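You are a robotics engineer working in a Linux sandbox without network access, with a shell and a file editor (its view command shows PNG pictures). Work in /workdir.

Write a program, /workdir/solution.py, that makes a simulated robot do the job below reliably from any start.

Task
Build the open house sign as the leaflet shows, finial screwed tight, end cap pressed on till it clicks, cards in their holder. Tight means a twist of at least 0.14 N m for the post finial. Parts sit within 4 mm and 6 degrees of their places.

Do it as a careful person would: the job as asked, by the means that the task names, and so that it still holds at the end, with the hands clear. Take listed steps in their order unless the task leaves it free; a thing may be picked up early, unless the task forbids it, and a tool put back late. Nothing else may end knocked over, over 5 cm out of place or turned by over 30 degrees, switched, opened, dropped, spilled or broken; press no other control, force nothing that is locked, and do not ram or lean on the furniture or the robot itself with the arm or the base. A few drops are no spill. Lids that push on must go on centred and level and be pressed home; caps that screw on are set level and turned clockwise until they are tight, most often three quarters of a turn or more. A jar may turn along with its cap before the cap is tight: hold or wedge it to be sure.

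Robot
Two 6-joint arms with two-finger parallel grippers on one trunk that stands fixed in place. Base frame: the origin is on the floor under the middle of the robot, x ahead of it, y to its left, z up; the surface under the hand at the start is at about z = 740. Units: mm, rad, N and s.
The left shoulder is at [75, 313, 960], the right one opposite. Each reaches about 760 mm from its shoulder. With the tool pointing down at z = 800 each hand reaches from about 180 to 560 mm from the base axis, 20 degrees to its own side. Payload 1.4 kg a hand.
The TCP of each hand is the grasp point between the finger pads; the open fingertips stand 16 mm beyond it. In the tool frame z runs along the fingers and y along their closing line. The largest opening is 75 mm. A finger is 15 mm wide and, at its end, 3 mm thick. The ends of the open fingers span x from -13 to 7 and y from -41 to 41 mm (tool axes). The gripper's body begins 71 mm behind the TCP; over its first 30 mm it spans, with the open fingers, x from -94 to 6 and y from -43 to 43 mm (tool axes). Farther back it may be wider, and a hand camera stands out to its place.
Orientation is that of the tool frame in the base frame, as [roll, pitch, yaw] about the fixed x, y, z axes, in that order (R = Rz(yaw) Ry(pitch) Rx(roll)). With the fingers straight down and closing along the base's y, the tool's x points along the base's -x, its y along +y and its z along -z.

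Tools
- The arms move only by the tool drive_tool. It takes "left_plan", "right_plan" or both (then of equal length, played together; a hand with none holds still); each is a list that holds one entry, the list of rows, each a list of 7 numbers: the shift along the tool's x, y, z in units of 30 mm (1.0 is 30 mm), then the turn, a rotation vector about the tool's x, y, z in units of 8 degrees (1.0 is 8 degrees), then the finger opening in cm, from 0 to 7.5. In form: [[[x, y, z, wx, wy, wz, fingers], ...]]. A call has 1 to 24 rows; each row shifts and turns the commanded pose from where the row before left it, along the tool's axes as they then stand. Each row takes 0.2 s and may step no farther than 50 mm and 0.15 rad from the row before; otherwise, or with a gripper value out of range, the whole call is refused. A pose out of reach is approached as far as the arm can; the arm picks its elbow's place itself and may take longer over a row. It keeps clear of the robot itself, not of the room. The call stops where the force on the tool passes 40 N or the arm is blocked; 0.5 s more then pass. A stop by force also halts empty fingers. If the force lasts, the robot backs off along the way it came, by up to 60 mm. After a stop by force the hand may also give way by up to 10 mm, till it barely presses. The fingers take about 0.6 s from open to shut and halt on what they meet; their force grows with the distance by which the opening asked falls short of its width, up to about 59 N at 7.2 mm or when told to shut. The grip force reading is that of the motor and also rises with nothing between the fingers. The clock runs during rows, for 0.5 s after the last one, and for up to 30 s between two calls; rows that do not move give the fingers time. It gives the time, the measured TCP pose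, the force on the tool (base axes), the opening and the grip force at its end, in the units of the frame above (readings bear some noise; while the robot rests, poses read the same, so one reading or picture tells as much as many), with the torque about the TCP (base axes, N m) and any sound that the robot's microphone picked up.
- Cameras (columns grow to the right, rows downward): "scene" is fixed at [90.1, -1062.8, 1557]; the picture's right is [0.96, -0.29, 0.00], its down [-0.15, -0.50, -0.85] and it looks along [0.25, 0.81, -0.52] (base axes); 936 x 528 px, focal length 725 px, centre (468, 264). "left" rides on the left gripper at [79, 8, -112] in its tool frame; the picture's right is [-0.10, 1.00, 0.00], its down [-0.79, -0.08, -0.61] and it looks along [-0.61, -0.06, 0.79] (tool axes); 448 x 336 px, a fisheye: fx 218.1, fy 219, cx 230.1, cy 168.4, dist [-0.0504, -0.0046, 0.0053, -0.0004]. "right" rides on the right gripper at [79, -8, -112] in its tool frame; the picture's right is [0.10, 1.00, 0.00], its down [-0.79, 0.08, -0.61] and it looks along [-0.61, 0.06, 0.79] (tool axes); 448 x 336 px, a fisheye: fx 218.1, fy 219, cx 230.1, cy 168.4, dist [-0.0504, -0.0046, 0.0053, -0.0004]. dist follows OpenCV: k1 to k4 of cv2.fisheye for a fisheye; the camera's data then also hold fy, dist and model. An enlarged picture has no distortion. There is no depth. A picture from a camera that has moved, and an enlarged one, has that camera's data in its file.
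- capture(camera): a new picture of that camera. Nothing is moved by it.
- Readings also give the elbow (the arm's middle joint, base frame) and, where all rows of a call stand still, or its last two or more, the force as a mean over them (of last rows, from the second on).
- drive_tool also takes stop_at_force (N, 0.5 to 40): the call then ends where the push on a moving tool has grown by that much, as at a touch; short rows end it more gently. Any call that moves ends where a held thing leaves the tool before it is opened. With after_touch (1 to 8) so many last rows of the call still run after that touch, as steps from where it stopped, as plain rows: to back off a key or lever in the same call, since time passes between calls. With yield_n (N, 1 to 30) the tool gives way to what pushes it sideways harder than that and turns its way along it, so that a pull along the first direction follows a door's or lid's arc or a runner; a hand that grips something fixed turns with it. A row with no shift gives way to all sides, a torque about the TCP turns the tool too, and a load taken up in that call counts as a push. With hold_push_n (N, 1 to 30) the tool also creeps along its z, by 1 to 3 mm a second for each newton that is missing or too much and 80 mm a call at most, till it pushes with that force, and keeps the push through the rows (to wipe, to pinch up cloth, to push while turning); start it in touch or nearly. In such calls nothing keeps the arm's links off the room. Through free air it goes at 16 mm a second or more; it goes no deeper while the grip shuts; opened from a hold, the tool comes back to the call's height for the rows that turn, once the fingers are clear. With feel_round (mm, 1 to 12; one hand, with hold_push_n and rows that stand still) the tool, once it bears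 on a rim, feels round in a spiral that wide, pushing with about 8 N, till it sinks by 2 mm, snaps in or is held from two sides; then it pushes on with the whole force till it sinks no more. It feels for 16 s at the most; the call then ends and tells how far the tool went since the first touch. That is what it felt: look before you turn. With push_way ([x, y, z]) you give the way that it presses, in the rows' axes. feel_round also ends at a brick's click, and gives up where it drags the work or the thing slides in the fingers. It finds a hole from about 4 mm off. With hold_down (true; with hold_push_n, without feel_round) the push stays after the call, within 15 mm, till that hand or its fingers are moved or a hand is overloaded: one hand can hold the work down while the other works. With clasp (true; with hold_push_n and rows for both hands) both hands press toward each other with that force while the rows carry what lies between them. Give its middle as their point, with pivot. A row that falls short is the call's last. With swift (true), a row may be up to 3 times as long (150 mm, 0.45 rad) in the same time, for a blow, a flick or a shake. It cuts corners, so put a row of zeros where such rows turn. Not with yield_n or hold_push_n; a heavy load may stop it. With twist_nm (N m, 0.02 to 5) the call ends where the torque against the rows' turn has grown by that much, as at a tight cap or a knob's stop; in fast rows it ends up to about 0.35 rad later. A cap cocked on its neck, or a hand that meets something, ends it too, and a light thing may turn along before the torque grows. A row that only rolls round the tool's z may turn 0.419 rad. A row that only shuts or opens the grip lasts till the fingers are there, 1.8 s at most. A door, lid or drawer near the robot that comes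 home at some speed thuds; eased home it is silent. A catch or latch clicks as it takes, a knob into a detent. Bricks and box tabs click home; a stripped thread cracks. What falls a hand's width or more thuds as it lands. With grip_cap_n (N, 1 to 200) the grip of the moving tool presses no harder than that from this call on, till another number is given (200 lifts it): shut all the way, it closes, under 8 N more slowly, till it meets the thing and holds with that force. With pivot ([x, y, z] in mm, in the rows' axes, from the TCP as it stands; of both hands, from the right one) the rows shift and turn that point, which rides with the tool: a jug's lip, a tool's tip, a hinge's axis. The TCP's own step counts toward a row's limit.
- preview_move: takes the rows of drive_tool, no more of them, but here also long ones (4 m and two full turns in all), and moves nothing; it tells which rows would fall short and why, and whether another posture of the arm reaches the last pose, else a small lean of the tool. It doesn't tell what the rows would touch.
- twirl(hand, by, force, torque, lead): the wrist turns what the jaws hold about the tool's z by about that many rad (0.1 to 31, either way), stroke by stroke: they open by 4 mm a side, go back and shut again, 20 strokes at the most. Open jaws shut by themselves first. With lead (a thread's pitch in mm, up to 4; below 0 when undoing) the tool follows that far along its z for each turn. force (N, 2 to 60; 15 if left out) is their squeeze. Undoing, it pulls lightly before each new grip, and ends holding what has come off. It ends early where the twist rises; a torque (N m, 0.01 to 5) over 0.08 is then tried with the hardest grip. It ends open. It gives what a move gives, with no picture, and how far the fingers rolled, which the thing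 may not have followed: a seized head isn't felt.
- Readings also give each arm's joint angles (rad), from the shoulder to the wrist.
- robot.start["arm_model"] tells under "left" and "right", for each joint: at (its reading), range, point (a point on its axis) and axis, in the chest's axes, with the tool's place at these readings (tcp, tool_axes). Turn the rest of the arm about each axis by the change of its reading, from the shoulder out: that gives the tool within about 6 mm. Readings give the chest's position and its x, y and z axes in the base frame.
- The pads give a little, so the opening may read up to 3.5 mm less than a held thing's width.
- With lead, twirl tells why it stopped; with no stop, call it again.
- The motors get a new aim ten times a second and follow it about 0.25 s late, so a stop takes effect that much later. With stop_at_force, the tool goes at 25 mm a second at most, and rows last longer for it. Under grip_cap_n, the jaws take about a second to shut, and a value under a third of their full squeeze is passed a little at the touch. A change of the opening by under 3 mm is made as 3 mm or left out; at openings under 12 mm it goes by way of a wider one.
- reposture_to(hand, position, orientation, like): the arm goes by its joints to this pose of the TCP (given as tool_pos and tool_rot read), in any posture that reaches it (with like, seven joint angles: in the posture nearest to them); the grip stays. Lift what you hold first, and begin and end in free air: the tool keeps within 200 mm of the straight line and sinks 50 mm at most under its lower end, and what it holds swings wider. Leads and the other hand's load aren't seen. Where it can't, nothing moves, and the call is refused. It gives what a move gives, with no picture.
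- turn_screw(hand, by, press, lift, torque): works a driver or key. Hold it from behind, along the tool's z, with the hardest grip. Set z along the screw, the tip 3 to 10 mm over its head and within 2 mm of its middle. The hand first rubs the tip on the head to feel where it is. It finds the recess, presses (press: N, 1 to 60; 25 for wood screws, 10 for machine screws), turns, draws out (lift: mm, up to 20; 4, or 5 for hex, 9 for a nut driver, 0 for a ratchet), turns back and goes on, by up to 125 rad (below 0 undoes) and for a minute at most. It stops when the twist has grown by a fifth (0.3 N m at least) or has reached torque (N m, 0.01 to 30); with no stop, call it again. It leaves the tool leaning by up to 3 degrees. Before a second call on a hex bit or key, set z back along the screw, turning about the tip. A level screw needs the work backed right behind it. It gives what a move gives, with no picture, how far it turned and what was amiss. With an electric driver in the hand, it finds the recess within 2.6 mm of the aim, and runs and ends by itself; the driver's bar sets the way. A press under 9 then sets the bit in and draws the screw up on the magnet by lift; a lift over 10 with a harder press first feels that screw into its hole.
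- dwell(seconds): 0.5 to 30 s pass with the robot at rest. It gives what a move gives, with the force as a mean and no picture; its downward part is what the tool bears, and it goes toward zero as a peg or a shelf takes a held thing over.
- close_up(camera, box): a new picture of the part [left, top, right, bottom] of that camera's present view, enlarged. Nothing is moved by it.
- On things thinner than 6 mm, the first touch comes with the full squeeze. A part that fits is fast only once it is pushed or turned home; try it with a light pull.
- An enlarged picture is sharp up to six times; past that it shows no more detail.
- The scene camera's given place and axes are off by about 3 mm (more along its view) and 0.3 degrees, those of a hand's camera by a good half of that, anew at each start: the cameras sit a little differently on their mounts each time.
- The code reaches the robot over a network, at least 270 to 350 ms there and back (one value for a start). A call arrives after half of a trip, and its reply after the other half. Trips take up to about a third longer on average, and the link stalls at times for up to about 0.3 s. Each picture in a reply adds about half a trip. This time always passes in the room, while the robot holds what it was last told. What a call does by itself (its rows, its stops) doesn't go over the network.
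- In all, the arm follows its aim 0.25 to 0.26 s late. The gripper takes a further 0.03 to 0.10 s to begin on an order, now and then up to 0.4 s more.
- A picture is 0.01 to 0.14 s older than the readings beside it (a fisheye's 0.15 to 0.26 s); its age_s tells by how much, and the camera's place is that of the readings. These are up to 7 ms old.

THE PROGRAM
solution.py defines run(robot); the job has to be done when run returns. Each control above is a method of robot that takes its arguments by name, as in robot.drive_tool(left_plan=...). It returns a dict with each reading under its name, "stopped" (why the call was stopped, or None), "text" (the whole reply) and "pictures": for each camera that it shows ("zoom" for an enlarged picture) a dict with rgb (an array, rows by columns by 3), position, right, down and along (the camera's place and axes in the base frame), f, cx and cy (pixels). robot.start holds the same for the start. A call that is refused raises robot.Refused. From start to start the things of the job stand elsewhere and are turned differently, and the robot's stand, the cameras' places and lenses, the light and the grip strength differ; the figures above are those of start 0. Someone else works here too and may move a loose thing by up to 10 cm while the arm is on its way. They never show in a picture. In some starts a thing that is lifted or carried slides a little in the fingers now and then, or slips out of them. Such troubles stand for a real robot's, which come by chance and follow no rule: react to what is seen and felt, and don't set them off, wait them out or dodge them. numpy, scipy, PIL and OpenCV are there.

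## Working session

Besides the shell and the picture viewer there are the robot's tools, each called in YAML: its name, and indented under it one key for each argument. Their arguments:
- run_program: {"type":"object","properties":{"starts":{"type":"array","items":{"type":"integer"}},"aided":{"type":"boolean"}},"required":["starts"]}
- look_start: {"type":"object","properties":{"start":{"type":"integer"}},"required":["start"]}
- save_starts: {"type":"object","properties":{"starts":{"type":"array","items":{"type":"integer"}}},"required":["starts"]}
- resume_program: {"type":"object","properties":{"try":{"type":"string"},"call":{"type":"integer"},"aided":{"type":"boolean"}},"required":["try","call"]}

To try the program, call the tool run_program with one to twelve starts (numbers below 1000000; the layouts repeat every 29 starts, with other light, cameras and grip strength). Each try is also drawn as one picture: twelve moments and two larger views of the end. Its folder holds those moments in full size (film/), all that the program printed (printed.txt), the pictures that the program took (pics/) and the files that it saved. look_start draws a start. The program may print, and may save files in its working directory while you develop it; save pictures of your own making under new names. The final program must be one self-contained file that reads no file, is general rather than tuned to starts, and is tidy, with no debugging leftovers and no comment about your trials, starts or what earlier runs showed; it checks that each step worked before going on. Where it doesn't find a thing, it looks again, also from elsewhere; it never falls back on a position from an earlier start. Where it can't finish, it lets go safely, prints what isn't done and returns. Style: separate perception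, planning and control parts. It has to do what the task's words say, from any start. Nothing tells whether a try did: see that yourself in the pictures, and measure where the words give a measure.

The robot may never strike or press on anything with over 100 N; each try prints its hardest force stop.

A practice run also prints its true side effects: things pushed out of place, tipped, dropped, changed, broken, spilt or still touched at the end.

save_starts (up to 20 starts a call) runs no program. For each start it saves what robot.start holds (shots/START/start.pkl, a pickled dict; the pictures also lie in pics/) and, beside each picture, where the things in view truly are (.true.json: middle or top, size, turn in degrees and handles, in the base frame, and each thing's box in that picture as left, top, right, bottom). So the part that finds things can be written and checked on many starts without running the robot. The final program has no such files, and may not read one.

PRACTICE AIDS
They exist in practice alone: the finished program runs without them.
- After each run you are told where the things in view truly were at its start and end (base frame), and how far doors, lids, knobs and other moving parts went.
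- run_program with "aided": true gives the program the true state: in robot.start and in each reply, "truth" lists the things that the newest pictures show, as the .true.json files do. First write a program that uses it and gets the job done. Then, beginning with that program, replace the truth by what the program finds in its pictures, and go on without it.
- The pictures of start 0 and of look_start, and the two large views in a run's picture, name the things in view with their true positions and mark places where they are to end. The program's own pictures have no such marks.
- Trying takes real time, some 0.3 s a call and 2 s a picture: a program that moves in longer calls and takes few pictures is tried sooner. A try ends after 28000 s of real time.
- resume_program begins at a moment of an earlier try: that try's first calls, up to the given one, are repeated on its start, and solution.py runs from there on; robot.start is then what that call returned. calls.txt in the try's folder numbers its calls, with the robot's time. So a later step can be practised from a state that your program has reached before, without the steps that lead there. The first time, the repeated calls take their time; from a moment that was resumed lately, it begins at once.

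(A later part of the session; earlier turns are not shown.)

```bash
cd /workdir && sed -n 420,830p src/70_job.py
```

```text
            glide.home_in(mouth - 2.5, 0.6 if corner is None else 1.2)
            if corner is None:
                glide.press_to(mouth + 3, 1)
            else:
                glide.edge_in(corner, min(10, part.travel + 2))
            if glide.depth < enough + 3:
                glide.asked = glide.depth - 2
                glide.press_to(min(glide.depth + 3, part.travel + 1), 2.5 + attempt / 5, 1 + attempt / 8)
            depth, aside = self.look_under_load(name, glide)
            if depth > enough and aside < 4.5:
                trace("ENTERED", name, attempt)
                return hold
            glide.back_to(mouth - STANDOFF)
        raise Trouble(f"the {name} doesn't go in")

    def push_home(self, name, glide, goal):
        """Pushes a part as deep as the goal; harder, and with a wiggle, only where it sticks.

        An aim far ahead of a stuck part cocks it, so each new push starts from a little behind it. One
        that stays stuck well down in an upright way is left to its weight.
        """
        efforts, level, reached = [(2.5, 0), (3.5, 1), (4.5, 1.5), (5, 2), (6, 1.5), (6, 2.5), (7.5, 2)], 0, glide.depth
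        while level < len(efforts):
            before, reached = reached, glide.press_to(min(reached + 12, goal + 1), *efforts[level])
            if not glide.asked - 2 < reached < goal - 1:
                reached = self.look_under_load(name, glide)[0]
                stuck = reached < before + 3
                if reached > goal - 1.2 - level / 6 or stuck and level and glide.way[2] < -0.9 and reached > 16:
                    return glide.relax()
                glide.asked, level = reached - 5, level + int(stuck)
        raise Trouble(f"the {name} doesn't go home")

    def slide_home(self, name, glide, goal):
        """Slides a part that has no stop to the goal, from either side."""
        if glide.depth < goal - 14:
            self.push_home(name, glide, goal - 9)
        for count in range(7):
            miss = goal - self.look_under_load(name, glide)[0]
            if abs(miss) < 0.7 + 0.1 * count:
                break
            glide.press_to(glide.asked + 0.8 * miss, 0, count // 4)
        glide.relax()

    def on_way_in(self, name, depth):
        part = PARTS[name]
        return self.belief[part.host] @ shifted(part.seat, (depth - part.travel) * part.way + part.lift * Z)

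    def place(self, name, side, move):
        part, belief = PARTS[name], self.belief
        belief.reframe(name, belief[name] @ inv(move.part) @ belief[part.host] @ part.seat)
        way, goal = belief[part.host][:3, :3] @ part.way, part.travel - part.spare
        tools = [self.on_way_in(name, depth) @ inv(belief.local[name]) for depth in (-STANDOFF, goal / 2, goal)]
        tools.append(tools[-1] @ pose(-APPROACH * Z))
        self.make_room(side, tools)
        self.travel(side, self.hands.joints_for(side, tools[0]))
        mouth = apply(belief[part.host] @ part.seat, part.noses[0]) - way * (part.travel + 4)
        self.watch(side, mouth + 12 * circle(5) @ rot(swing(Z, way)).T, tools, way)
        checkpoint(self, name + " lined up")
        glide = Glide(self.hands, side, name, functools.partial(self.on_way_in, name), part.noses[0])
        self.look_at_joint(name, glide)
        if not np.isfinite(self.routes(name).places(side, self.grasp_in(side), slack=3.5)[0].cost):
            raise Trouble(f"the {name} has turned too far in the hand")
        for glide.nose in np.array(part.noses, float):
            mouth = norm(glide.nose - part.noses[0])
            for station in (mouth / 2.5, mouth - STANDOFF) if mouth else ():
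                self.push_home(name, glide, station)
            hold = self.enter(name, glide, mouth)
        self.seat(name, glide, hold, 0.73 * goal)

    def seat(self, name, glide, hold, safe_depth=-np.inf):
        """Brings a part that has entered home in a given hold, lets go of it and looks whether it stays.

        If it sticks, it is kept in the hand unless it is past the safe depth.
        """
        def leave():
            trace("released at", *np.divide(self.off_seat(name), (1, 1, DEG)))
            snapped = name == "cap" and self.hands.clicked
            short = 0 if part.spare or snapped else part.travel - glide.depth
            self.belief.put(name, shifted(part.seat, -short * part.way), PLAY[name] if snapped else spread(2, 1), part.host)

        part, bring = PARTS[name], {"panel": self.slide_home, "cap": self.press_on, "finial": self.set_on}
        glide.entry = hold
        try:
            bring.get(name, self.push_home)(name, glide, part.travel - part.spare)
        except Trouble:
            if glide.depth > safe_depth:
                leave()
            raise
        leave()
        self.let_go(glide.side)
        self.check_marks(name, self.inspect([name], (None, glide.side, OTHER[glide.side])))

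    def inspect(self, names, resting_hands=(*SIDES, "left")):
        """Looks for parts on the sign, from one viewpoint after another, and gives the last views.

        What isn't seen there has to be sought, unless it carries other parts.
        """
        self.allow_play()
        for side in resting_hands:
            middles = np.array([apply(self.belief[name], PARTS[name].shape.middle) for name in names])
            if side:
                self.watch(side, (middles[:, None] + 20 * (circle(5) + Z)).reshape(-1, 3), [self.belief[side]], Z)
            views = self.views_of(middles.mean(0), "left", np.clip(max(PARTS[name].shape.radius for name in names), 60, 110))
            self.check_sign(views)
            for name in names:
                if name != "finial" and self.off_seat(name)[0] > 5:
                    self.eyes.consider(views, name, PARTS[name].seat)
            slides = {name: np.abs(PARTS[name].way @ PARTS[name].seat[:3, :3]) * PARTS[name].travel / 12 for name in names}
            names = [name for name in names if not self.eyes.follow(views, [name], [PLAY[name], spread(4 + slides[name], 3)])]
            trace("SIGN", {name: f"{self.off_seat(name)[0]:.1f}/{self.off_seat(name)[1]:.1f}" for name in slides}, sign_truth())
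            if not names:
                break
        for name in names[::-1]:
            if name not in self.belief.parent.values():
                self.belief.hang(name, None)
                raise Trouble(f"the {name} isn't seen on the sign")
        return views

    def review(self, *more):
        """Looks at the parts that may have shifted, and at more; at all of them if something was heard to fall."""
        wanted, self.hands.thudded = STEPS if self.hands.thudded else SHIFTING + more, False
        for group in NEIGHBOURS:
            if names := [name for name in group if name in self.built and name in wanted]:
                self.inspect(names)

    def reseat(self, name):
        """Takes hold again of a part that is off its seat."""
        belief = self.belief
        self.reseats[name] += 1
        move = plan_regrasp(name, {side: arm for side, arm in belief.arms.items() if not belief.load(side)}, belief.poses())
        trace("MOVE", name, "reseat", move.side, move.cost, *np.divide(self.off_seat(name), (1, 1, DEG)))
        if np.isfinite(move.cost):
            tools = move.part @ move.grasp.tools @ pose(np.outer((0, -APPROACH), Z))
            self.make_room(move.side, tools)
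            self.watch(move.side, tools[0, :3, 3] + 30 * circle(5), tools, Z)
        self.come_up_to_sign(name, move)
        self.close_on(name, move.side, move.grasp)
        belief.reframe(name, belief[PARTS[name].host] @ PARTS[name].seat)
        glide = Glide(self.hands, move.side, name, functools.partial(self.on_way_in, name), PARTS[name].noses[-1])
        self.seat(name, glide, glide.hold)

    def press_on(self, name, glide, goal):
        """Presses a part on till it clicks, while the other hand holds the post and pushes back."""
        belief, hands, side, other = self.belief, self.hands, glide.side, OTHER[glide.side]
        glide.relax()
        self.hold_post(plan_brace({other: belief.arms[other]}, belief.poses(), glide.point, glide.way))
        hands.grip(side, 0)
        at_ease = dict(hands.aim)
        bends = {side: glide.push(1), other: -hands.bends(other, belief[other][:3, 3]) @ glide.way}
        for force in (8, 16, *range(22, 70, 5)):
            hands.drive({hand: at_ease[hand] + np.linspace(force - 4, force, 4)[:, None] * bends[hand] for hand in SIDES})
            trace("cap", force, glide.depth, glide.miss(glide.depth), [hands.reply[f"{hand}_contact_force"] for hand in SIDES])
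            if hands.clicked or max(norm(hands.reply[f"{hand}_contact_force"]) for hand in SIDES) > 34:
                break
        hands.relax(*SIDES)
        self.allow_play()
        self.look_at_joint(name, glide, pressing=True)
        self.let_go(other)
        if not hands.clicked:
            raise Trouble(f"the {name} doesn't click")

    def set_on(self, name, glide, goal):
        """Sets a part down on the start of its thread."""
        self.push_home(name, glide, goal - THREAD)

    def tighten(self, name):
        """Turns a part clockwise, stroke by stroke, till it is down on its host and withstands the twist.

        It breaks off if something falls, or if the strokes shake the panel out of its place.
        """
        belief, hands, part = self.belief, self.hands, PARTS[name]
        move, stroke = plan_stroke(name, belief.arms, belief.poses())
        if not stroke:
            raise Trouble(f"no hand can turn the {name}")
        side, angles = move.side, np.linspace(0, stroke, int(stroke / (7 * DEG)) + 2)
        trace("stroke", side, move.cost, stroke / DEG, move.grasp.tools[0][2])
        turns = (inv(belief[part.host] @ part.seat) @ move.part)[:3, :3] @ axis_turns(2, -angles)

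        def height():
            return (belief.local[name] - part.seat)[2, 3]

        def tools():
            return belief[part.host] @ part.seat @ pose(height() * Z, turns) @ move.grasp.tools[0]

        def track():
            """The joints for a stroke that keeps the post leaning as it does, so that it won't fall back when let go."""
            lean = belief["base"][:3, 0]
            give = belief.arms[side].compliance(hands.joints_for(side, tools()), belief[name][:3, 3]) @ lean
            return hands.joints_for(side, shifted(tools(), np.linspace(0.4, 1, len(angles))[:, None] * (0.7 * lean + 0.6 * give)))

        def look():
            self.allow_play()
            belief.loosen(name, spread((0, 0, 0.5), 0))
            self.check_sign(self.views_of(belief[name][:3, 3], side) + self.eyes.close_ups("panel", belief["panel"], 1))
            trace("height", height(), [f"{self.off_seat(each)[0]:.1f}" for each in SHIFTING if each in self.built], sign_truth())

        self.park(OTHER[side])
        self.watch(side, belief[name][:3, 3] + 25 * circle(5), [*tools()[::4], *tools()[::4] @ pose(-APPROACH * Z)], Z)
        self.come_up(name, move, look)
        for order in (1, -1):  # an idle stroke shows how the arm errs along it
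            hands.go(side, track()[::order])
            look()
        withstood, panel_sat, hands.thudded = 0, self.sits("panel"), False
        for count in range(1, int(MOST_TURNS * 2 * np.pi / stroke)):
            nearly_down = height() < 1.3 * PITCH
            squeeze, pace, twist = (19, 0.3, TWIST) if nearly_down else (14, 1, 3 * TWIST)
            hands.grip(side, 0, squeeze)
            q = track()
            stop = hands.drive({side: q[1:] + hands.lead(side, np.diff(q, axis=0))}, pace, twist_nm=twist)
            reached = norm(q - belief.q[side]).argmin()
            withstood = withstood + 1 if nearly_down and "torque" in stop and angles[reached] < 35 * DEG else 0
            trace("turn", count, angles[reached] / DEG, withstood, stop[25:60])
            self.tight = withstood == 3
            if self.tight:
                return self.let_go(side)
            hands.grip(side, move.gap)
            hands.go(side, q[reached::-1])
            belief.local[name] = shifted(belief.local[name], -PITCH * angles[reached] / (2 * np.pi) * Z * (not nearly_down))
            if count % 3 == 0:
                look()
                if hands.thudded or panel_sat and not withstood and abs(self.off_seat("panel")[0]) > 3:
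                    return self.let_go(side)
        raise Trouble(f"the {name} doesn't get tight")

    # ---- the course of the job

    def routes(self, name, slack=0.0):
        return Routes(name, self.belief.arms, self.belief.poses(), slack=slack)

    def grasp_in(self, side):
        return Grasps(inv(self.belief.load(side)[1])[None], np.array([self.belief.gap[side] + 1]), np.zeros(1))

    def make_move(self, name, routes_with):
        """Makes the next move along routes, if need be with narrower margins, and tells its kind."""
        side = self.belief.parent[name]
        for each in SIDES:
            if each != side and self.belief.load(each):
                self.lay_down(each)
        for slack in (0.0, 2.0):
            routes = routes_with(slack)
            move = routes.next_move(side, self.grasp_in(side)) if side else routes.first_move()
            if np.isfinite(move.cost):
                break
        else:
            move = routes.any_set_down(side, self.grasp_in(side)) if side else routes.last_resort()
        trace("MOVE", name, move.kind, side or move.side, move.cost, slack or "", "staging" * isinstance(routes, Staging))
        if not np.isfinite(move.cost):
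            raise Trouble(f"no way is found to bring the {name} to its place")
        if side:
            {"place": self.place, "hand over": self.hand_over, "set down": self.set_down}[move.kind](name, side, move)
        else:
            {"take": self.take, "shove": self.shove, "sidestep": self.sidestep}[move.kind](name, move)
        checkpoint(self, name + " " + move.kind)
        return move.kind

    def install(self, name):
        """Does one step of the leaflet."""
        for _ in range(MOVES):
            if not self.is_engaged(name) and name in self.belief.parent.values():
                raise Trouble(f"the {name} is out of its seat, with other parts on it")
            if self.belief.parent[name] not in SIDES:
                self.belief.hang(name, PARTS[name].host if self.is_engaged(name) else None)
            if self.is_engaged(name) and name not in self.belief.parent.values():
                self.belief.reframe(name, self.belief[PARTS[name].host] @ PARTS[name].seat)
            if self.sits(name):
                break
            if self.is_engaged(name):
                self.reseat(name)
            else:
                self.make_move(name, functools.partial(self.routes, name))
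        else:
            raise Trouble(f"the {name} doesn't get to its place")
        trace("PLACED", name, *np.divide(self.off_seat(name), (1, 1, DEG)))
        if name == "finial":
            self.tighten(name)
        if name not in ("arm", "panel", "holder"):
            self.review(*{"finial": ("peg", "finial"), "cards": STEPS}.get(name, ()))
        checkpoint(self, name + " installed")

    def stage(self, name, base):
        """Moves a part to a better spot if the sign would shut it in, or the base run into it on its way to a pose."""
        def later(slack):
            poses = self.belief.poses()
            return Routes(name, self.belief.arms, foreseen(poses, base, name), surroundings(poses, name), slack)

        def staging(slack):
            return Staging(later(slack), self.belief.poses())

        for _ in range(MOVES):
            if not self.belief.parent[name] and name not in in_way_of_base(self.belief.poses(), base):
                cost = later(0).first_move().cost
                if cost < 18 or np.isfinite(cost) and cost < staging(0).first_move().cost + 4:
                    return
            if self.make_move(name, staging) == "set down":
                return

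    def come_clear(self):
        """Gets both hands into free air, the empty one first."""
        for side in sorted(SIDES, key=lambda each: bool(self.belief.load(each))):
            load = self.belief.load(side)
            if load and self.has_lost(load[0], side):
                self.belief.forget(load[0])
            elif not load and self.belief.gap[side] > self.hands.opening[side] + 3:
                self.let_go(side)
            self.retreat(side)

    def attempt(self, action, name, *arguments):
        """Does something with a part, after a mishap first looking round. True if nothing has gone wrong."""
        try:
            if self.upset or not {"base", name} <= {*self.belief.local}:
                self.come_clear()
                if missing := {"base", name} & {*self.survey([name])}:
                    raise Trouble(f"the {missing.pop()} isn't found")
                if (side := self.belief.parent[name]) in SIDES:
                    with contextlib.suppress(Trouble):
                        self.look_at_held(name, side)
            self.upset = False
            action(name, *arguments)
        except Trouble as trouble:
            trace("TROUBLE", trouble)
            trace("WHERE", *[f.name for f in traceback.extract_tb(trouble.__traceback__)][1:])
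            checkpoint(self, "trouble")
            print(f"At the {name}: {trouble}.")
            self.upset = True
            if self.last_goal:
                self.belief.arms[self.last_goal[0]].shunned.append(self.last_goal[1])
        else:
            for arm in self.belief.arms.values():
                arm.shunned.clear()
        self.last_goal = None
        return not self.upset

    def complete(self, name):
        """Does a step, and puts right what comes undone of the earlier ones meanwhile. True if the step is done."""
        attempts = {**dict.fromkeys(STEPS[:STEPS.index(name)], 3), name: ATTEMPTS}
        while undone := [each for each, left in attempts.items() if left and not self.is_done(each)]:
            attempts[undone[0]] -= 1
            if not self.attempt(self.install, undone[0]):
                with contextlib.suppress(Trouble):
                    self.come_clear()
                    self.review(undone[0])
                    holding = self.belief.parent.get(undone[0])
                    if holding in SIDES and PARTS[undone[0]].steady and attempts[undone[0]] % 2:
                        self.lay_down(holding)
        return self.is_done(name)

    def bring_near(self, name, goal):
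        for _ in range(2):
            if not alike(goal, self.belief[name], 6, 1.8) and not is_handy(self.belief.arms, self.belief.poses()):
                self.slide_base(goal)

    def clear_the_way(self, base):
        for name in STEPS[2:]:
            if PARTS[name].steady and name in self.belief.local:
                any(self.attempt(self.stage, name, base) for _ in range(2))

    def begin(self):
        """Takes the hands out of the way and finds the parts."""
        with contextlib.suppress(Trouble):
            for side in SIDES:
                self.hands.renew_aim(side)
            for side in SIDES:
                self.park(side)
            self.survey(SOUGHT, 3)
        trace("SURVEYED", [n + off_truth(n, T)[3:] for n, T in self.belief.poses().items()])
        checkpoint(self, "surveyed")

    def build(self):
        """Goes through the leaflet's steps in their order, till one can't be done."""
        if not any(self.attempt(lambda name: None, "base") for _ in range(3)):
            return
        base = plan_base(self.belief.arms, self.belief.poses())
        stays = alike(base, self.belief["base"], 0.1, 0.1)
        trace("BASE", difference(base, self.belief["base"])[[0, 1, 5]] / (1, 1, DEG))
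        for name in STEPS:
            if name not in DEV.get("todo", STEPS) or self.is_done(name): continue
            if name in ("post", "peg"):
                self.clear_the_way(self.belief["base"] if stays else base)
            if name == "peg":
                any(self.attempt(self.bring_near, "base", base) for _ in range(2))
            done = self.complete(name)
            for _ in range(3):
                if self.base_home is not None:
                    self.attempt(self.slide_back, "base")
            if not (done and self.complete(name)):
                return

    def stand_down(self):
        """Lays down whatever is still held, and takes the hands away."""
        with contextlib.suppress(Trouble):
            self.come_clear()
        for side in sorted(SIDES, key=lambda each: bool(self.belief.load(each))):
            with contextlib.suppress(Trouble):
                if self.belief.load(side):
                    self.lay_down(side)
            with contextlib.suppress(Trouble):
                self.travel(side, PARKED[side])


def run(robot):
    worker = Worker(robot)
    worker.begin()
    worker.build()
    worker.stand_down()
    undone = [name for name in STEPS if not worker.is_done(name)]
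    print(f"Not done: {', '.join(undone)}." if undone else "The sign is built.")
```

```bash
cd /workdir && du -sh * | sort -h | tail -8; ls runs | head -80 | tr '\n' ' '
```

```text
196K	src
364K	__pycache__
952K	v
1.1M	old
1.2M	start0
12M	exp
99M	shots
3.1G	runs
002_start0 003_start5 004_start0 005_start12 005_start14 005_start3 005_start4 005_start5 006_start0 006_start11 006_start8 007_start8 008_start0 009_start0 010_start0 011_start0 012_start3 013_start3 014_start3 014_start7 015_start1 015_start2 016_start2 017_start2 018_start2 019_start0 020_start0 021_start0 022_start0 023_start0 024_start0 024_start1 025_start0 025_start1 025_start2 025_start4 026_start1 026_start2 026_start4 026_start5 027_start1 027_start4 027_start5 028_start1 028_start4 029_start1 029_start4 030_start1 030_start4 031_start0 031_start1 031_start4 031_start5 032_start10 032_start11 032_start12 032_start29 032_start8 033_start1 033_start2 033_start3 033_start4 034_start1 034_start2 034_start3 035_start12 035_start39 035_start8 036_start0 036_start8 037_start0 037_start10 037_start11 037_start8 038_start0 038_start1 038_start4 038_start8 039_start0 039_start1 
```

```bash
cd /workdir && rm -rf runs/049_*/pics runs/049_*/film runs/049_*/f*.jpg; du -sh runs; du -s runs/* | sort -n | tail -3; grep -n "def load" -A6 src/35_belief.py; grep -n "table_tone" -B3 -A8 src/30_view.py | head -80; cat src/52_path.py
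```

```text
574M	runs
14404	runs/049_start43
14548	runs/049_start52
14924	runs/048_start67
151:    def load(self, side):
152-        """The part in a hand and its pose there."""
153-        return next(((name, self.local[name]) for name in PARTS if self.parent.get(name) == side), None)
154-
155-
156-@dataclass
157-class View:
32-class Picture:
33-    """A picture with its lens; points are given in the camera's frame."""
34-
35:    def __init__(self, data, table_tone=None):
36-        self.rgb = np.asarray(data["rgb"], np.float32)
37-        self.size = np.array(self.rgb.shape[1::-1])
38-        self.focal = np.array([data["f"], data.get("fy", data["f"])])
39-        self.centre = np.array([data["cx"], data["cy"]]) - 0.5
40-        self.bulge = np.r_[data["dist"][::-1], 1] if data.get("model") == "fisheye" else None
41:        self.table_tone = self.find_table_tone(table_tone)
42-
43:    def find_table_tone(self, expected):
44-        """The tone of the green table top, against which the other colours are judged."""
45-        tones = tone(cv2.resize(self.rgb, None, fx=0.2, fy=0.2, interpolation=cv2.INTER_AREA)).reshape(-1, 3)
46-        tones = tones[tones[:, 2] > min(np.log(45), np.median(tones[:, 2]) - 0.01)]
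47-        if expected is None:
48-            greenness = -1.5 * tones[:, 0] - 0.5 * tones[:, 1] - np.abs(tones[:, 0] - tones[:, 1]) / 4
49-            expected = np.median(tones[greenness >= np.percentile(greenness, 92)], 0)
50-        green = norm(tones[:, :2] - expected[:2]) < 0.06
51-        if green.mean() < 0.04:
--
55-    def likeness(self, rgb, paints):
56-        """From 0 to 1: how well colours agree with paints."""
57-        mean_a, mean_b, wide_a, wide_b, tie, darkest, brightest = np.moveaxis(PALETTE[paints], -1, 0)
58:        tones = tone(rgb) - self.table_tone.astype(np.float32)
59-        grain = 1.2 / (rgb.mean(-1) + 4)
60-        a, b = (tones[..., 0] - mean_a) / np.hypot(wide_a, grain), (tones[..., 1] - mean_b) / np.hypot(wide_b, grain)
61-        shade = np.maximum(np.maximum(np.log(darkest) - tones[..., 2], tones[..., 2] - np.log(brightest)), 0)
62-        misfit = (a * a + b * b - 2 * tie * a * b) / (1 - tie * tie) + (shade / 0.12) ** 2
63-        return 1 / (1 + (misfit / 9) ** 2)
64-
65-    def project(self, points):
66-        if self.bulge is None:
# ======================================================================================
# Planning: paths and viewpoints
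# ======================================================================================

MIRRORS = {"left": np.ones(6), "right": np.array([-1, 1, 1, 1, -1, -1])}
PARKED = {side: mirror * (0.35, -0.35, -0.1, 1.35, 0, 0) for side, mirror in MIRRORS.items()}
LOOKOUTS = {side: mirror * [(-0.15, 0.6, -0.35, 1.5, 0.55, 1.65), (-1.0, 0.55, -0.4, 1.2, 0.55, 1.9),
                            (-0.7, -0.05, 0.2, 1.35, 0.2, -0.6)] for side, mirror in MIRRORS.items()}
JOINT_LEVERS = np.array([450, 450, 380, 250, 190, 110])  # about how far the hand goes for a radian of each joint
CLUTTER = Space([(TABLE[0], pose(70 * Z))])              # loose things may have been moved anywhere below this


def joint_line(start, end, step):
    return np.linspace(start, end, int(norm((end - start) * JOINT_LEVERS) / step) + 2)


def escapes(arm, q, random):
    """Postures that lie on straight ways up and back from a given one."""
    tool = arm.tool(q)
    ways = unit(random.uniform(0.2, 1, (24, 2)) @ [Z, -tool[:3, 2]] + random.normal(0, (1, 1, 0.2), (24, 3)))
    found, room = arm.solve(shifted(tool, np.vstack([step * ways for step in (25, 60, 120, 200)])))
    return found[room > 0.03]


def cheapest_chain(nodes, free):
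    """The shortest chain from the first posture to the second whose links are all free, or None."""
    spans = norm((nodes[:, None] - nodes) * JOINT_LEVERS)
    lengths, tried = np.full(spans.shape, np.inf), np.eye(len(nodes), dtype=bool)
    is_sound = functools.cache(lambda a, b: free(joint_line(nodes[a], nodes[b], 8)).all())
    for end in (1, 0) * 4:
        reached = np.isfinite(dijkstra(lengths, indices=end))
        outer = np.flatnonzero(~reached)
        inner = np.where(reached & ~tried, spans, np.inf)[outer].argmin(1)
        outer, inner = (each[~tried[outer, inner]] for each in (outer, inner))
        tried[outer, inner] = tried[inner, outer] = True
        for share in (0.5, 0.1, 0.25, 0.75, 0.04, 0.9, 0.17, 0.37, 0.62):
            keep = free(nodes[inner] + share * (nodes[outer] - nodes[inner]))
            outer, inner = outer[keep], inner[keep]
        lengths[outer, inner] = lengths[inner, outer] = spans[outer, inner] + 20
        while (before := dijkstra(lengths, indices=1, return_predecessors=True)[1])[0] >= 0:
            chain = [0]
            while chain[-1] != 1 and is_sound(chain[-1], before[chain[-1]]):
                chain.append(before[chain[-1]])
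            if chain[-1] == 1:
                return list(nodes[cut_short(chain, is_sound)[1:]])
            lengths[chain[-1], before[chain[-1]]] = lengths[before[chain[-1]], chain[-1]] = np.inf
    return None


def cut_short(chain, is_sound):
    far = max((k for k in range(1, len(chain)) if is_sound(chain[0], chain[k])), default=0)
    return chain[:1] + (cut_short(chain[far:], is_sound) if far else [])


def find_path(arm, space, gap, load, start, goal, rounds=3):
    """Joint waypoints that keep well clear of everything, except close to both ends; None if there are none.

    A load is not swung out wide of the ground between the ends, so that it stays over the table. Each
    round of the search takes less care than the one before.
    """
    def clearances(q):
        return np.stack([each.of_arm(arm, q, gap, load) for each in (space, CLUTTER)], 1)

    def free(q, care):
        places = arm.tool(q)[:, :3, 3]
        away = norm(places[:, None] - end_places)
        needed = np.minimum((end_clearances - (5 - 4 * care, 6) + care * away[..., None] * (0.1, 0.2)).min(1), (5 + 9 * care, 0))
        wide = (places - np.clip(places, np.minimum(end_places.min(0), 380), end_places.max(0)))[:, :2]
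        return (clearances(q) >= needed).all(1) & (care * norm(wide) * bool(load) < 60)

    ends, random = np.array([start, goal]), np.random.default_rng(0)
    end_clearances, end_places = clearances(ends), arm.tool(ends)[:, :3, 3]
    if free(joint_line(start, goal, 8), 1).all():
        return [goal]
    for count, care in ((120, 1), (200, 0.6), (400, 0.2))[:rounds]:
        shares = np.clip(random.uniform(-0.4, 1.4, (count, 1)), 0, 1)
        scales = random.choice((0.08, 0.2, 0.5), (count, 1))
        nodes = start + shares * (goal - start) + scales * random.normal((0, -0.9, -0.4, 0, 0, 0), 0.7, (count, 6))
        nodes = np.vstack([np.clip(nodes, arm.low + 0.05, arm.high - 0.05), *(escapes(arm, end, random) for end in ends)])
        if chain := cheapest_chain(np.vstack([ends, nodes[free(nodes, care)]]), functools.partial(free, care=care)):
            return chain
    return None


def gazes(mount, eyes, targets, rolls):
    """Tool poses that put a hand's camera at eyes and show targets in the half of its picture free of fingers."""
    ahead = unit(np.asarray(targets, float) - eyes)
    sideways = unit(np.cross(ahead, -X - Z))
    axes = np.stack([np.cross(sideways, ahead), sideways, ahead], -1) @ axis_turns(2, rolls) @ rot(Y * 14 * DEG)
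    return pose(eyes, axes) @ pose(-mount[:3, 3])


def is_hidden(spot, eyes, things):
    far = cast([(shape, shifted(frame, -spot)) for shape, frame in things], unit(eyes - spot).reshape(-1, 3))[0]
    return far.reshape(eyes.shape[:-1]) < norm(eyes - spot)


def viewpoints(belief, side, spots, hiding, keep_off, liking, reach=(170, 330)):
    """Joint angles, best first, from which a hand's camera sees spots.

    hiding may hide the spots, keep_off must not be touched, liking rates unit directions toward the camera.
    """
    arm, random, centre = belief.arms[side], np.random.default_rng(1), spots.mean(0)
    ways = unit(random.normal(size=(6000, 3)))
    distances = reach[0] + (reach[1] - reach[0]) * random.exponential(0.6, len(ways))
    eyes = centre + ways * distances[:, None]
    q, room = arm.solve(gazes(belief.local[f"{side} camera"], eyes, centre, random.uniform(-2.2, 2.2, len(ways))))
    q, ways, distances, eyes = (values[room > 0.08] for values in (q, ways, distances, eyes))
    seen = np.mean([~is_hidden(spot, eyes, hiding) for spot in spots], 0)
    merit = 4 * seen + liking(ways) - distances / 220 - norm((q - belief.q[side]) * JOINT_LEVERS) / 2500
    q = q[np.argsort(-merit)[:300]]
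    return q[(Space(keep_off).of_arm(arm, q, WIDEST) >= AMPLE - 3) & (CLUTTER.of_arm(arm, q, WIDEST) > 0)]
```

```bash
cd /workdir && cat exp/mock.py; cat src/50_space.py
```

```text
"""offline stand-in: python3 exp/mock.py layout [eyes] [parts...]"""
import sys,os,pickle,json,glob,types; sys.path.insert(0,os.environ.get('SOL','/workdir'))
import solution as S
from solution import *
dense=functools.cache(lambda n:PARTS[n].shape.skin(lambda p:2))
S.Glide.aside=property(lambda g:norm(g.miss(g.depth))*(g.depth<-1 or g.part is None))
class Mock:
    class Refused(Exception): pass
    def __init__(s,k):
        s.start=pickle.load(open(f'/workdir/shots/{k}/start.pkl','rb')); tr={}
        for f in glob.glob(f'/workdir/shots/{k}/pics/*.true.json'):
            j=json.load(open(f))
            for t in (j if isinstance(j,list) else j['things']):
                if t['name'] in NAMES: tr[NAMES[t['name']]]=t
        s.start['truth']=list(tr.values()); s.W={n:true_pose(t) for n,t in tr.items()}
        if 'leaflet' not in s.W: s.W['leaflet']=pickle.load(open('/workdir/exp/leaf.pkl','rb')).get(k,s.W['base']@pose((250,285,-740))@resting('leaflet',UPRIGHT))
        s.B=RobotBelief(s.start); s.K={h:Kinematics(h,s.start) for h in SIDES}; s.r={k:v for k,v in s.start.items() if k not in('pictures','truth')}
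        s.aim={h:s.K[h].tool(s.B.q[h]) for h in SIDES}; s.held={}; s.posting=set(); s.note=''; s.n=0; s.events={}; s.turn=0
        s.tone={c:Picture(d).table_tone for c,d in s.start['pictures'].items()}
    def reply(s,stop=None):
        s.n+=1
        if s.n in s.events: s.events.pop(s.n)(s)
        out={**s.r,'stopped':stop,'text':'chest axes'+s.note}; s.note=''; return out
    def setq(s,h):
        K=s.K[h]; q=K.solve(s.aim[h])[0]; r=np.zeros(7); r[K.READ_INDEX]=q*K.signs+K.READ_ZERO
        s.r[h+'_joint angles']=r.tolist(); s.B.read(s.r)
        if h in s.held: n,g=s.held[h]; s.W[n]=s.B[h]@g
    def reposture_to(s,hand,position,orientation,like):
        s.aim[hand]=pose(position,Rotation.from_euler('xyz',orientation).as_matrix()); s.setq(hand); return s.reply()
    def dwell(s,seconds): return s.reply()
    def seat(s,n): return s.W[n] if n=='base' else s.seat(PARTS[n].host)@PARTS[n].seat
    def drive_tool(s,**k):
        stop=None
        for h in SIDES:
            if h+'_plan' not in k: continue
            rows=np.array(k[h+'_plan'][0]); assert len(rows)<=24 and norm(rows[:,:3]).max()*30<50 and norm(rows[:,3:6]).max()*8*DEG<.15
            if s.turn>20 and 'twist_nm' in k: rows=rows[:1]
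            for r in rows: s.aim[h]=s.aim[h]@screw(r[:6]*np.r_[30,30,30,[8*DEG]*3])
            f0=s.W['finial']; T0=s.B[h]; s.setq(h); o=rows[-1,6]*10; T=s.B[h]
            if o>1 or h in s.held: s.posting.discard(h)
            if h in s.posting and len(k)<3 and 'left_plan' not in k or h in s.posting and 'right_plan' not in k:
                b0=s.W['base']; D=nudged(b0,difference(T@inv(T0)@b0,b0)*(1,1,0,0,0,1))@inv(b0)
                for n in [n for n in s.W if n=='base' or PARTS[n].host and norm((s.seat(n)-s.W[n])[:3,3])<30]: s.W[n]=D@s.W[n]
            if h in s.held and o>s.r[h+'_finger_gap']+.5:
                n=s.held.pop(h)[0]
                if not(PARTS[n].host and norm((s.seat(n)-s.W[n])[:3,3])<30): s.W[n]=shifted(s.W[n],Z*(740-apply(s.W[n],PARTS[n].shape.vertices)[:,2].min()))
                else:
                    s.W[n]=max(s.seat(n)@PARTS[n].turns,key=lambda e:(e*s.W[n])[:3,:3].sum())
                    if n=='finial': s.W[n]=shifted(s.W[n],max(0,3-s.turn/6.28)*Z)
            if h not in s.held:
                was=s.r[h+'_finger_gap']; s.r[h+'_finger_gap']=o
                for n,F in s.W.items() if o<1 else ():
                    if n in('leaflet','base','rack') or h in s.held or norm((F-T)[:3,3])>250: continue
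                    P=apply(inv(T)@F,dense(n)); P=P[(P[:,0]<6)&(P[:,0]>P[:,2]-21)&(P[:,2]>-6)&(P[:,2]<16)&(abs(P[:,1])<was/2+2),1]
                    if len(P):
                        if not PARTS[n].round and not(n=='post' and F[2,2]>.9):
                            L=max((g*F[:3,:3]@p[1] for p in PARTS[n].pinches for g in(1,-1)),key=lambda l:l@T[:3,1]); F=turned(F,swing(L,T[:3,1]),T[:3,3])
                            P=apply(inv(T)@F,dense(n)); P=P[(P[:,0]<6)&(P[:,0]>P[:,2]-21)&(P[:,2]>-6)&(P[:,2]<16)&(abs(P[:,1])<was/2+2),1]
                        s.r[h+'_finger_gap']=np.ptp(P)-.5
                        if n!='post' or F[2,2]<.9 or F[2,3]>755: s.held[h]=(n,inv(T)@F)
                        else: s.posting.add(h)
            n=s.held.get(h,[0])[0]
            if n=='cap' and norm((s.seat(n)-s.W[n])[:3,3])<14: s.note='\nheard: snap'
            if n=='finial' and norm((s.seat(n)-s.W[n])[:3,3])<8:
                s.turn-=difference(s.W[n],f0)[5]
                if s.turn>20 and 'twist_nm' in k: stop='the torque grew'
        s.B.read(s.r); return s.reply(stop)
    def render(s,camera,d,F):
        p=Picture(d); h,w=p.rgb.shape[:2]; px=np.stack(np.meshgrid(np.arange(0,w,2)+.5,np.arange(0,h,2)+.5),-1)
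        things=surroundings(s.W)+[b for x in SIDES for b in s.B.bodies(x,x!=camera)]
        paint=cast([(a,inv(F)@b) for a,b in things],p.rays(px).reshape(-1,3))[1].reshape(px.shape[:2])
        t=PALETTE[:,:2]+s.tone[camera][:2]; t[ANY]=t[BLACK]; c=np.c_[np.exp(t[:,0]),np.ones(10),np.exp(t[:,1])]; c*=(np.array([1,1.6,.45,1,1,.5,.7,.3,1.2,.3])*105/c.mean(1))[:,None]
        return {**d,'rgb':cv2.GaussianBlur(cv2.resize(c[paint],(w,h)),(0,0),.8)}
    def capture(s,camera): return {'text':'','pictures':{camera:s.render(camera,s.start['pictures'][camera],s.B[camera+' camera'])}}
    def close_up(s,camera,box):
        L=Picture(s.start['pictures'][camera]); r=L.rays(np.reshape(box,(2,2))); r=r[:,:2]/r[:,2:]; f=448/np.abs(r[1]-r[0]).max(); c=224-f*r.mean(0)
        return {'text':'','pictures':{'zoom':s.render(camera,dict(rgb=np.full((448,448,3),99),f=f,cx=c[0],cy=c[1]),s.B[camera+' camera'])}}
def oracle(m):
    def follow(e,views,names,*a,**k):
        n=names[0]; B=e.belief; T=max(m.W[n]@PARTS[n].turns,key=lambda x:(x*B[n])[:3,:3].sum())
        if norm((T-B[n])[:3,3])>20: return False
        B.local[n]=inv(B[B.parent[n]])@T; return True
    def find(e,n,*a,**k): e.belief.put(n,m.W[n],spread(1,1)); return True
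    Worker.check_sign=lambda w,v,strict=True:[follow(w.eyes,v,[n]) for n in w.built][0]
    Worker.check_held=lambda w,n,h,v,*more:follow(w.eyes,v,[n])
    Eyes.is_misread=lambda *a:False; Eyes.follow=follow; Eyes.find=find; Eyes.overview=Eyes.whole=lambda e,c:e.view_of(c,e.lenses[c]); Eyes.close=lambda *a:[]
if __name__=='__main__':
    k=int(sys.argv[1]); a=sys.argv[2:]; m=Mock(k); d=f'/workdir/runs/mock{k}'; os.makedirs(d,exist_ok=True); os.chdir(d)
    if a[:1]==['eyes']: a=a[1:]
    else: oracle(m)
    S.TODO=a or STEPS; S.CP=None
    if os.environ.get('EV'): exec(os.environ['EV'])
    oi=Trouble.__init__; oc=Worker.__init__; W=[]
    def ci(w,r): oc(w,r); W.append(w)
    def ti(t,*a):
        oi(t,*a); W.append(0)
        if len(W)<4: pickle.dump((W[0].belief,W[0].built,S.DEV.get('fp')),open(f'tb{len(W)-1}.pkl','wb'))
    fp=S.find_path
    def fp2(*a): S.DEV['fp']=a; return fp(*a)
    Worker.__init__=ci; Trouble.__init__=ti; S.find_path=fp2
    S.run(m)
# ======================================================================================
# Planning: free space
# ======================================================================================

AMPLE = 25.0  # clearances are not measured beyond this


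def make_hand_skin():
    """Points on the hand, how each moves with the opening, and how far each is from the fingertips."""
    def from_tip(points):
        return norm(points - FINGERTIP * Z)

    skins = [(shape.skin(lambda p: min(3 + 0.17 * from_tip(p), 13 if p[2] > -72 else 40)), side)
             for side, shape in [*FINGERS.items(), (0, PALM), (0, CAMERA_BOOM)]]
    points = np.vstack([skin for skin, _ in skins])
    return points, np.vstack([np.tile(side * Y / 2, (len(skin), 1)) for skin, side in skins]), from_tip(points)


HAND_SKIN, HAND_SLIDE, HAND_LEVERS = make_hand_skin()
LIMB_SKINS = {link: shape.skin(lambda p: 55) for link, shape in LIMBS.items()}
LIMB_SKINS[1] = LIMB_SKINS[1][LIMB_SKINS[1][:, 2] > 150]
SLENDER_SKINS = {part.shape: part.shape.skin(lambda p: 16) for part in PARTS.values() if part.host}


@functools.cache
def part_skin(name):
    return PARTS[name].shape.skin(lambda p: 12)


class Space:
    """Things to keep clear of, as (shape, pose). Clearances are given for whole stacks of poses."""

    def __init__(self, things):
        self.things = [(shape, inv(frame).astype(np.float32)) for shape, frame in things]
        self.slender = [(SLENDER_SKINS[shape], frame) for shape, frame in things if shape in SLENDER_SKINS]

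    def clearance(self, frames, skin, margins=0.0):
        least, margins = np.full(len(frames), AMPLE), np.broadcast_to(margins, len(skin))
        middle = (skin.min(0) + skin.max(0)) / 2
        radius = (norm(skin - middle) + margins).max()
        frames, skin = frames.astype(np.float32), skin.astype(np.float32)
        for shape, back in self.things:
            local = back @ frames
            outside = np.abs(apply(local, [middle])[:, 0] - shape.middle) - (shape.high - shape.middle)
            near = np.flatnonzero((norm(np.maximum(outside, 0)) < radius + least) & (least > -AMPLE))
            if len(near):
                points = local[near, :3, :3] @ skin.T + local[near, :3, 3:]
                outside = np.maximum(points - shape.high[:, None], shape.low[:, None] - points).max(1)
                which, point = np.nonzero(outside - margins < least[near, None])
                if len(which):
                    np.minimum.at(least, near[which], shape.distance(points[which, :, point]) - margins[point])
        return least

    def of_bulk(self, frames, shape, margin):
        """The clearance of a bulky body from those things that might pass between the points of its skin."""
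        body, backs = Space([(shape, pose())]), inv(frames)
        return [body.clearance(backs @ frame, skin, margin) for skin, frame in self.slender]

    def of_hand(self, tools, gap, sway=0.04):
        """The clearance of a hand that may be turned by an angle about its fingertips."""
        return np.min([self.clearance(tools, HAND_SKIN + gap * HAND_SLIDE, sway * HAND_LEVERS),
                       *self.of_bulk(tools, PALM, 100 * sway), *self.of_bulk(tools, CAMERA_BOOM, 140 * sway)], 0)

    def of_limbs(self, frames):
        return np.min([*(self.clearance(frames[link], skin, 8.0) for link, skin in LIMB_SKINS.items()),
                       *self.of_bulk(frames[2], LIMBS[2], 8.0), *self.of_bulk(frames[3], LIMBS[3], 8.0)], 0)

    def of_arm(self, arm, q, gap, load=None):
        """The clearance of a whole arm, also from itself; a load is (part, pose in the tool's frame)."""
        frames = arm.frames(q)
        found, outermost = [self.of_limbs(frames), self.of_hand(frames[-1], gap)], HAND_SKIN[HAND_SKIN[:, 0] > 60]
        if load:
            carried = apply(load[1], part_skin(load[0]))
            found, outermost = found + [self.clearance(frames[-1], carried)], np.vstack([outermost, carried])
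        found += [Space([(LIMBS[k], pose())]).clearance(inv(frames[k]) @ frames[-1], outermost) for k in (1, 2)]
        return np.min(found, 0)
```

```bash
cd /workdir && grep -h "refused" runs/04*/trace.txt | cut -c1-220 | sort | uniq -c | sort -rn | head; echo; grep -h "TROUBLE" runs/04[6-9]*/trace.txt | sed 's/.*TROUBLE//' | cut -c1-70 | sed 's/[0-9]\+/N/g' | sort | uniq -c | sort -rn | head -50; cat dev.py | head -120; cat exp/r1.py
```

```text
     12  the left hand met something
     12  no way is found to bring the holder to its place
     10  the rider isn't where it should lie
      6  the panel isn't found
      6  the finial isn't found
      6  the fingers shut to N mm on the panel
      5  the right hand met something
      5  the right arm finds no free way
      5  the finial has slid in the hand
      5  no way is found to bring the rider to its place
      5  a move was stopped: stopped in row N (right hand): the held thing lef
      3  the base isn't back in its place
      3  the arm is out of its seat, with other parts on it
      3  a move was stopped: stopped in row N (right hand): the force on the t
      2  the rider has slid in the hand
      2  the rider doesn't go home
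      2  the post doesn't go home
      2  the peg isn't where it should lie
      2  the panel has turned too far in the hand
      2  the holder isn't where it should lie
      2  the cards has slid in the hand
      2  the arm is another way round than it seemed
      2  a move was stopped: stopped in row N (right hand): the held thing le
      2  a move was stopped: stopped in row N (left hand): the held thing left
      1  the sign isn't where it was
      1  the right hand can't reach that far
      1  the rider isn't seen on the sign
      1  the rider is another way round than it seemed
      1  the post isn't where it should lie
      1  the post is out of its seat, with other parts on it
      1  the peg doesn't go home
      1  the panel isn't where it should lie
      1  the holder is another way round than it seemed
      1  the holder doesn't go home
      1  the finial isn't seen on the sign
      1  the cards isn't seen on the sign
      1  the cards doesn't go home
      1  the cap isn't where it should lie
      1  the arm isn't where it should lie
      1  a move was stopped: stopped in row N (left hand): the force on the t
# ---- development only
import pickle, time, os, traceback
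np.set_printoptions(precision=2, suppress=True, linewidth=200)
LIMIT = 5400
DEV = dict(log=None, n=0, calls=0, pics=0, t0=time.time(), truth={}, robot=None)
def trace(*a):
    if DEV['log'] is None: DEV['log'] = open('trace.txt', 'w')
    print('%d %.0fs' % (DEV['calls'], time.time() - DEV['t0']), *[round(float(x), 2) if isinstance(x, (float, np.floating)) else x for x in a], file=DEV['log'], flush=True)
def overlay(belief, view, names):
    im = np.ascontiguousarray(view.picture.rgb.astype('u1')); poses = belief.poses()
    for n in names:
        p = Probes(view.picture, PARTS[n].shape, belief.relative(n, view.camera)[0], view.things(belief, poses, n), spread(0, 0), 260)
        if p.count:
            for u, v in zip(p.pixels, Match([p], [np.eye(6)]).pull(np.zeros(p.count))[0]):
                cv2.circle(im, tuple(int(x) for x in u * 16), 10, (0, 255, 0) if v > .35 else (255, 0, 255), -1, cv2.LINE_AA, 4)
    if im.shape[1] > 448: im = cv2.resize(im[:, 204:732], (448, 448), interpolation=cv2.INTER_AREA)
    return np.pad(im, ((0, 448 - len(im)), (0, 0), (0, 0)))
def trace_fit(belief, s, views, names):
    if not views or DEV.get('quiet'): return
    DEV['n'] += 1; n = names[0]; c = views[0].camera; m = PARTS[n].shape.middle
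    a, b = belief.relative(n, c)[0], s.belief.relative(n, c)[0]
    trace('fit#%d' % DEV['n'], n + '+' * (len(names) - 1), 'n%d f%d w%d%s moved %.1fmm %.1fdeg' % (s.expected, 100 * s.found, 100 * s.weakest, ' p%d' % (100 * s.painted) * (s.painted is not Sighting.painted), norm(apply(a, m) - apply(b, m)), norm(difference(a, b)[3:]) / DEG))
    caller = [f.name for f in traceback.extract_stack()]
    if 'near_pinch' in caller and 'search_hand' not in caller and (s.merit < .36 and DEV['n'] < 500 or DEV['n'] % 23 == 0): keep_case(belief, views, n)
    if (n != 'base' or s.found < .45) and ('search_hand' not in caller or s.merit > .36) and DEV['n'] < 900:
        show = set(names) | {k for k in s.belief.poses() if k == 'base' or s.belief.parent[k] in PARTS}
        cv2.imwrite('f%03d.jpg' % DEV['n'], np.hstack([overlay(s.belief, v, show) for v in views])[..., ::-1])
def keep_case(belief, views, n):
    b = dict(vars(belief)); b['arms'] = {s: a.flaws for s, a in b['arms'].items()}
    pickle.dump((n, b, [(v.camera, {**vars(v.picture), 'rgb': cv2.imencode('.jpg', v.picture.rgb.astype('u1'), [1, 97])[1]}) for v in views]), open('case_%d.pkl' % DEV['n'], 'wb'))
def checkpoint(w, tag):
    keep = {k: v for k, v in vars(w).items() if k not in ('belief', 'eyes', 'hands', 'last_hold')}
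    b = dict(vars(w.belief)); b['arms'] = {s: a.flaws for s, a in b['arms'].items()}
    pickle.dump((keep, b, w.eyes.tones, {k: getattr(w.hands, k) for k in ('aim', 'opening', 'droop')}, None), open('cp_%d.pkl' % DEV['calls'], 'wb'))
    if not DEV.get('kept'): DEV['kept'] = 1; pickle.dump({**DEV['start']}, open('start.pkl', 'wb'))
    trace('checkpoint', tag)
def restore(cls, robot, path):
    keep, b, tones, h, start = pickle.load(open(path, 'rb')); robot.start = DEV['start'] = start or pickle.load(open(os.path.dirname(path) + '/start.pkl', 'rb'))
    w = cls(robot); vars(w).update(keep); w.eyes.tones = tones; vars(w.hands).update(h)
    for s, f in b.pop('arms').items(): w.belief.arms[s].flaws = f
    vars(w.belief).update(b); DEV['calls'] = int(path.split('_')[-1][:-4]); return w
NAMES = {'sign base': 'base', 'sign parts rack': 'rack', 'sign post': 'post', 'sign arm': 'arm', 'brass locking peg': 'peg', 'hanging sign panel': 'panel', 'rider strip': 'rider', 'card holder': 'holder', 'sales card pack': 'cards', 'arm end cap': 'cap', 'post finial': 'finial', 'sign leaflet': 'leaflet'}
def true_pose(t):
    n = NAMES[t['name']]; T = pose(np.r_[t['centre'][:2], 0], rot(Z * t['yaw'] * DEG)) @ resting(n, PARTS[n].rests[0])
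    if n in ('panel', 'rider'): T[2, 3] = t['foot_top_z'][0]
    return T
def off_truth(n, at):
    if n not in DEV['truth']: return ''
    T = true_pose(DEV['truth'][n]); m = PARTS[n].shape.middle
    return 'off %.0fmm %.0fdeg' % (norm(apply(at, m) - DEV['truth'][n]['centre']), min(norm(difference(at @ u, T)[3:]) for u in PARTS[n].turns) / DEG)
def sign_truth():
    t = DEV['truth']; out = []
    if 'base' not in t: return ''
    x = rot(Z * t['base']['yaw'] * DEG)[:, 0]
    for a, b, d in (('post', 'base', -85), ('arm', 'post', 85), ('panel', 'arm', 15.2), ('rider', 'arm', 16.5)):
        if a in t and b in t and norm(np.subtract(t[a]['centre'], t[b]['centre'])[:2] - d * x[:2]) < 60: out.append('%s%+.1f' % (a[:2], np.subtract(t[a]['centre'], t[b]['centre']) @ x - d) + ('z%d' % t[a]['centre'][2] if a == 'rider' else ''))
    return 'true ' + ' '.join(out)
class Spy:
    def __init__(s, robot): s.r = robot; s.start = DEV['start'] = robot.start; s.Refused = robot.Refused; s.note(robot.start)
    def note(s, r):
        for t in r.get('truth', []):
            if t['name'] in NAMES: DEV['truth'][NAMES[t['name']]] = t
    def __getattr__(s, name):
        def f(**k):
            if time.time() - DEV['t0'] > LIMIT: raise SystemExit('time limit')
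            try: r = getattr(s.r, name)(**k)
            except s.Refused as e: trace('REFUSED', name, e); raise
            DEV['calls'] += 1; s.note(r)
            if 'chest axes' in r['text']:
                extra = r['text'].split('chest axes')[-1].split('\n')[1:]
                if extra: trace('TEXT', name, ' | '.join(extra)[:330])
            return r
        return f
def begin(robot):
    w=Worker(Spy(robot))
    for h in SIDES: w.hands.renew_aim(h)
    for h in SIDES: w.park(h)
    w.survey(SOUGHT,3)
    return w
def layout(robot):
    import json,glob
    for k in range(29):
        for f in glob.glob(f'/workdir/shots/{k}/pics/*scene.true.json'):
            d=json.load(open(f)); d=d if isinstance(d,list) else d['things']
            if sum(t['centre']==u['centre'] for t in d for u in robot.start.get('truth',[]) if t['name']==u['name'] and t['name'] in NAMES)>5: return k
def drop_test(w,names):
    """Drops parts on purpose, to see whether they are found and taken again."""
    B=w.belief; rnd=np.random.default_rng(DEV['layout'])
    for n in names:
        def drop(n):
            while not B.parent[n]: w.make_move(n,functools.partial(w.routes,n))
            h=B.parent[n]
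            for _ in range(300):
                spot=apply(B['base'],(rnd.uniform(-20,130),rnd.uniform(-110,-30),rnd.uniform(70,110)+(n=='panel')*40))
                T=turned(B[n],rnd.normal(size=3)*.5); T=shifted(T,spot-apply(T,PARTS[n].shape.middle))
                q,room=B.arms[h].solve(T@inv(B.local[n]))
                if room>.1 and Space(w.obstacles(h)).of_arm(B.arms[h],q[None],WIDEST,B.load(h))[0]>8: break
            w.travel(h,q); trace('DROP',n); w.hands.grip(h,60); B.forget(n)
        def fetch(n):
            trace('FOUND',n,B[n][2],DEV['truth'][n]['foot_top_z'])
            while not B.parent[n]: w.make_move(n,functools.partial(w.routes,n))
            w.lay_down(B.parent[n])
        w.attempt(drop,n); trace('FETCHED',n,w.attempt(fetch,n) or w.attempt(fetch,n))
def run(robot):
    k=DEV['layout']=layout(robot); todo=TODO if ':' not in ' '.join(TODO) else STEPS
    for t in ' '.join(TODO).split('/'):
        if ':' in t and str(k) in t.split(':')[0].split(): todo=t.split(':')[1].split()
    try:
        if todo[0]=='drop': return drop_test(begin(robot),todo[1:])
        w=restore(Worker,Spy(robot),CP) if CP else Worker(Spy(robot))
        DEV['todo']=todo; CP or w.begin(); w.build(); w.stand_down()
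        w.eyes.whole('scene'); trace('END undone',[n for n in todo if not w.is_done(n)],sign_truth())
    except (Trouble,SystemExit) as e: trace('END',repr(e)); print(repr(e))
    except Exception as e: trace('END CRASH',repr(e),[(f.name,f.lineno) for f in traceback.extract_tb(e.__traceback__)[::-1][:6]])
```

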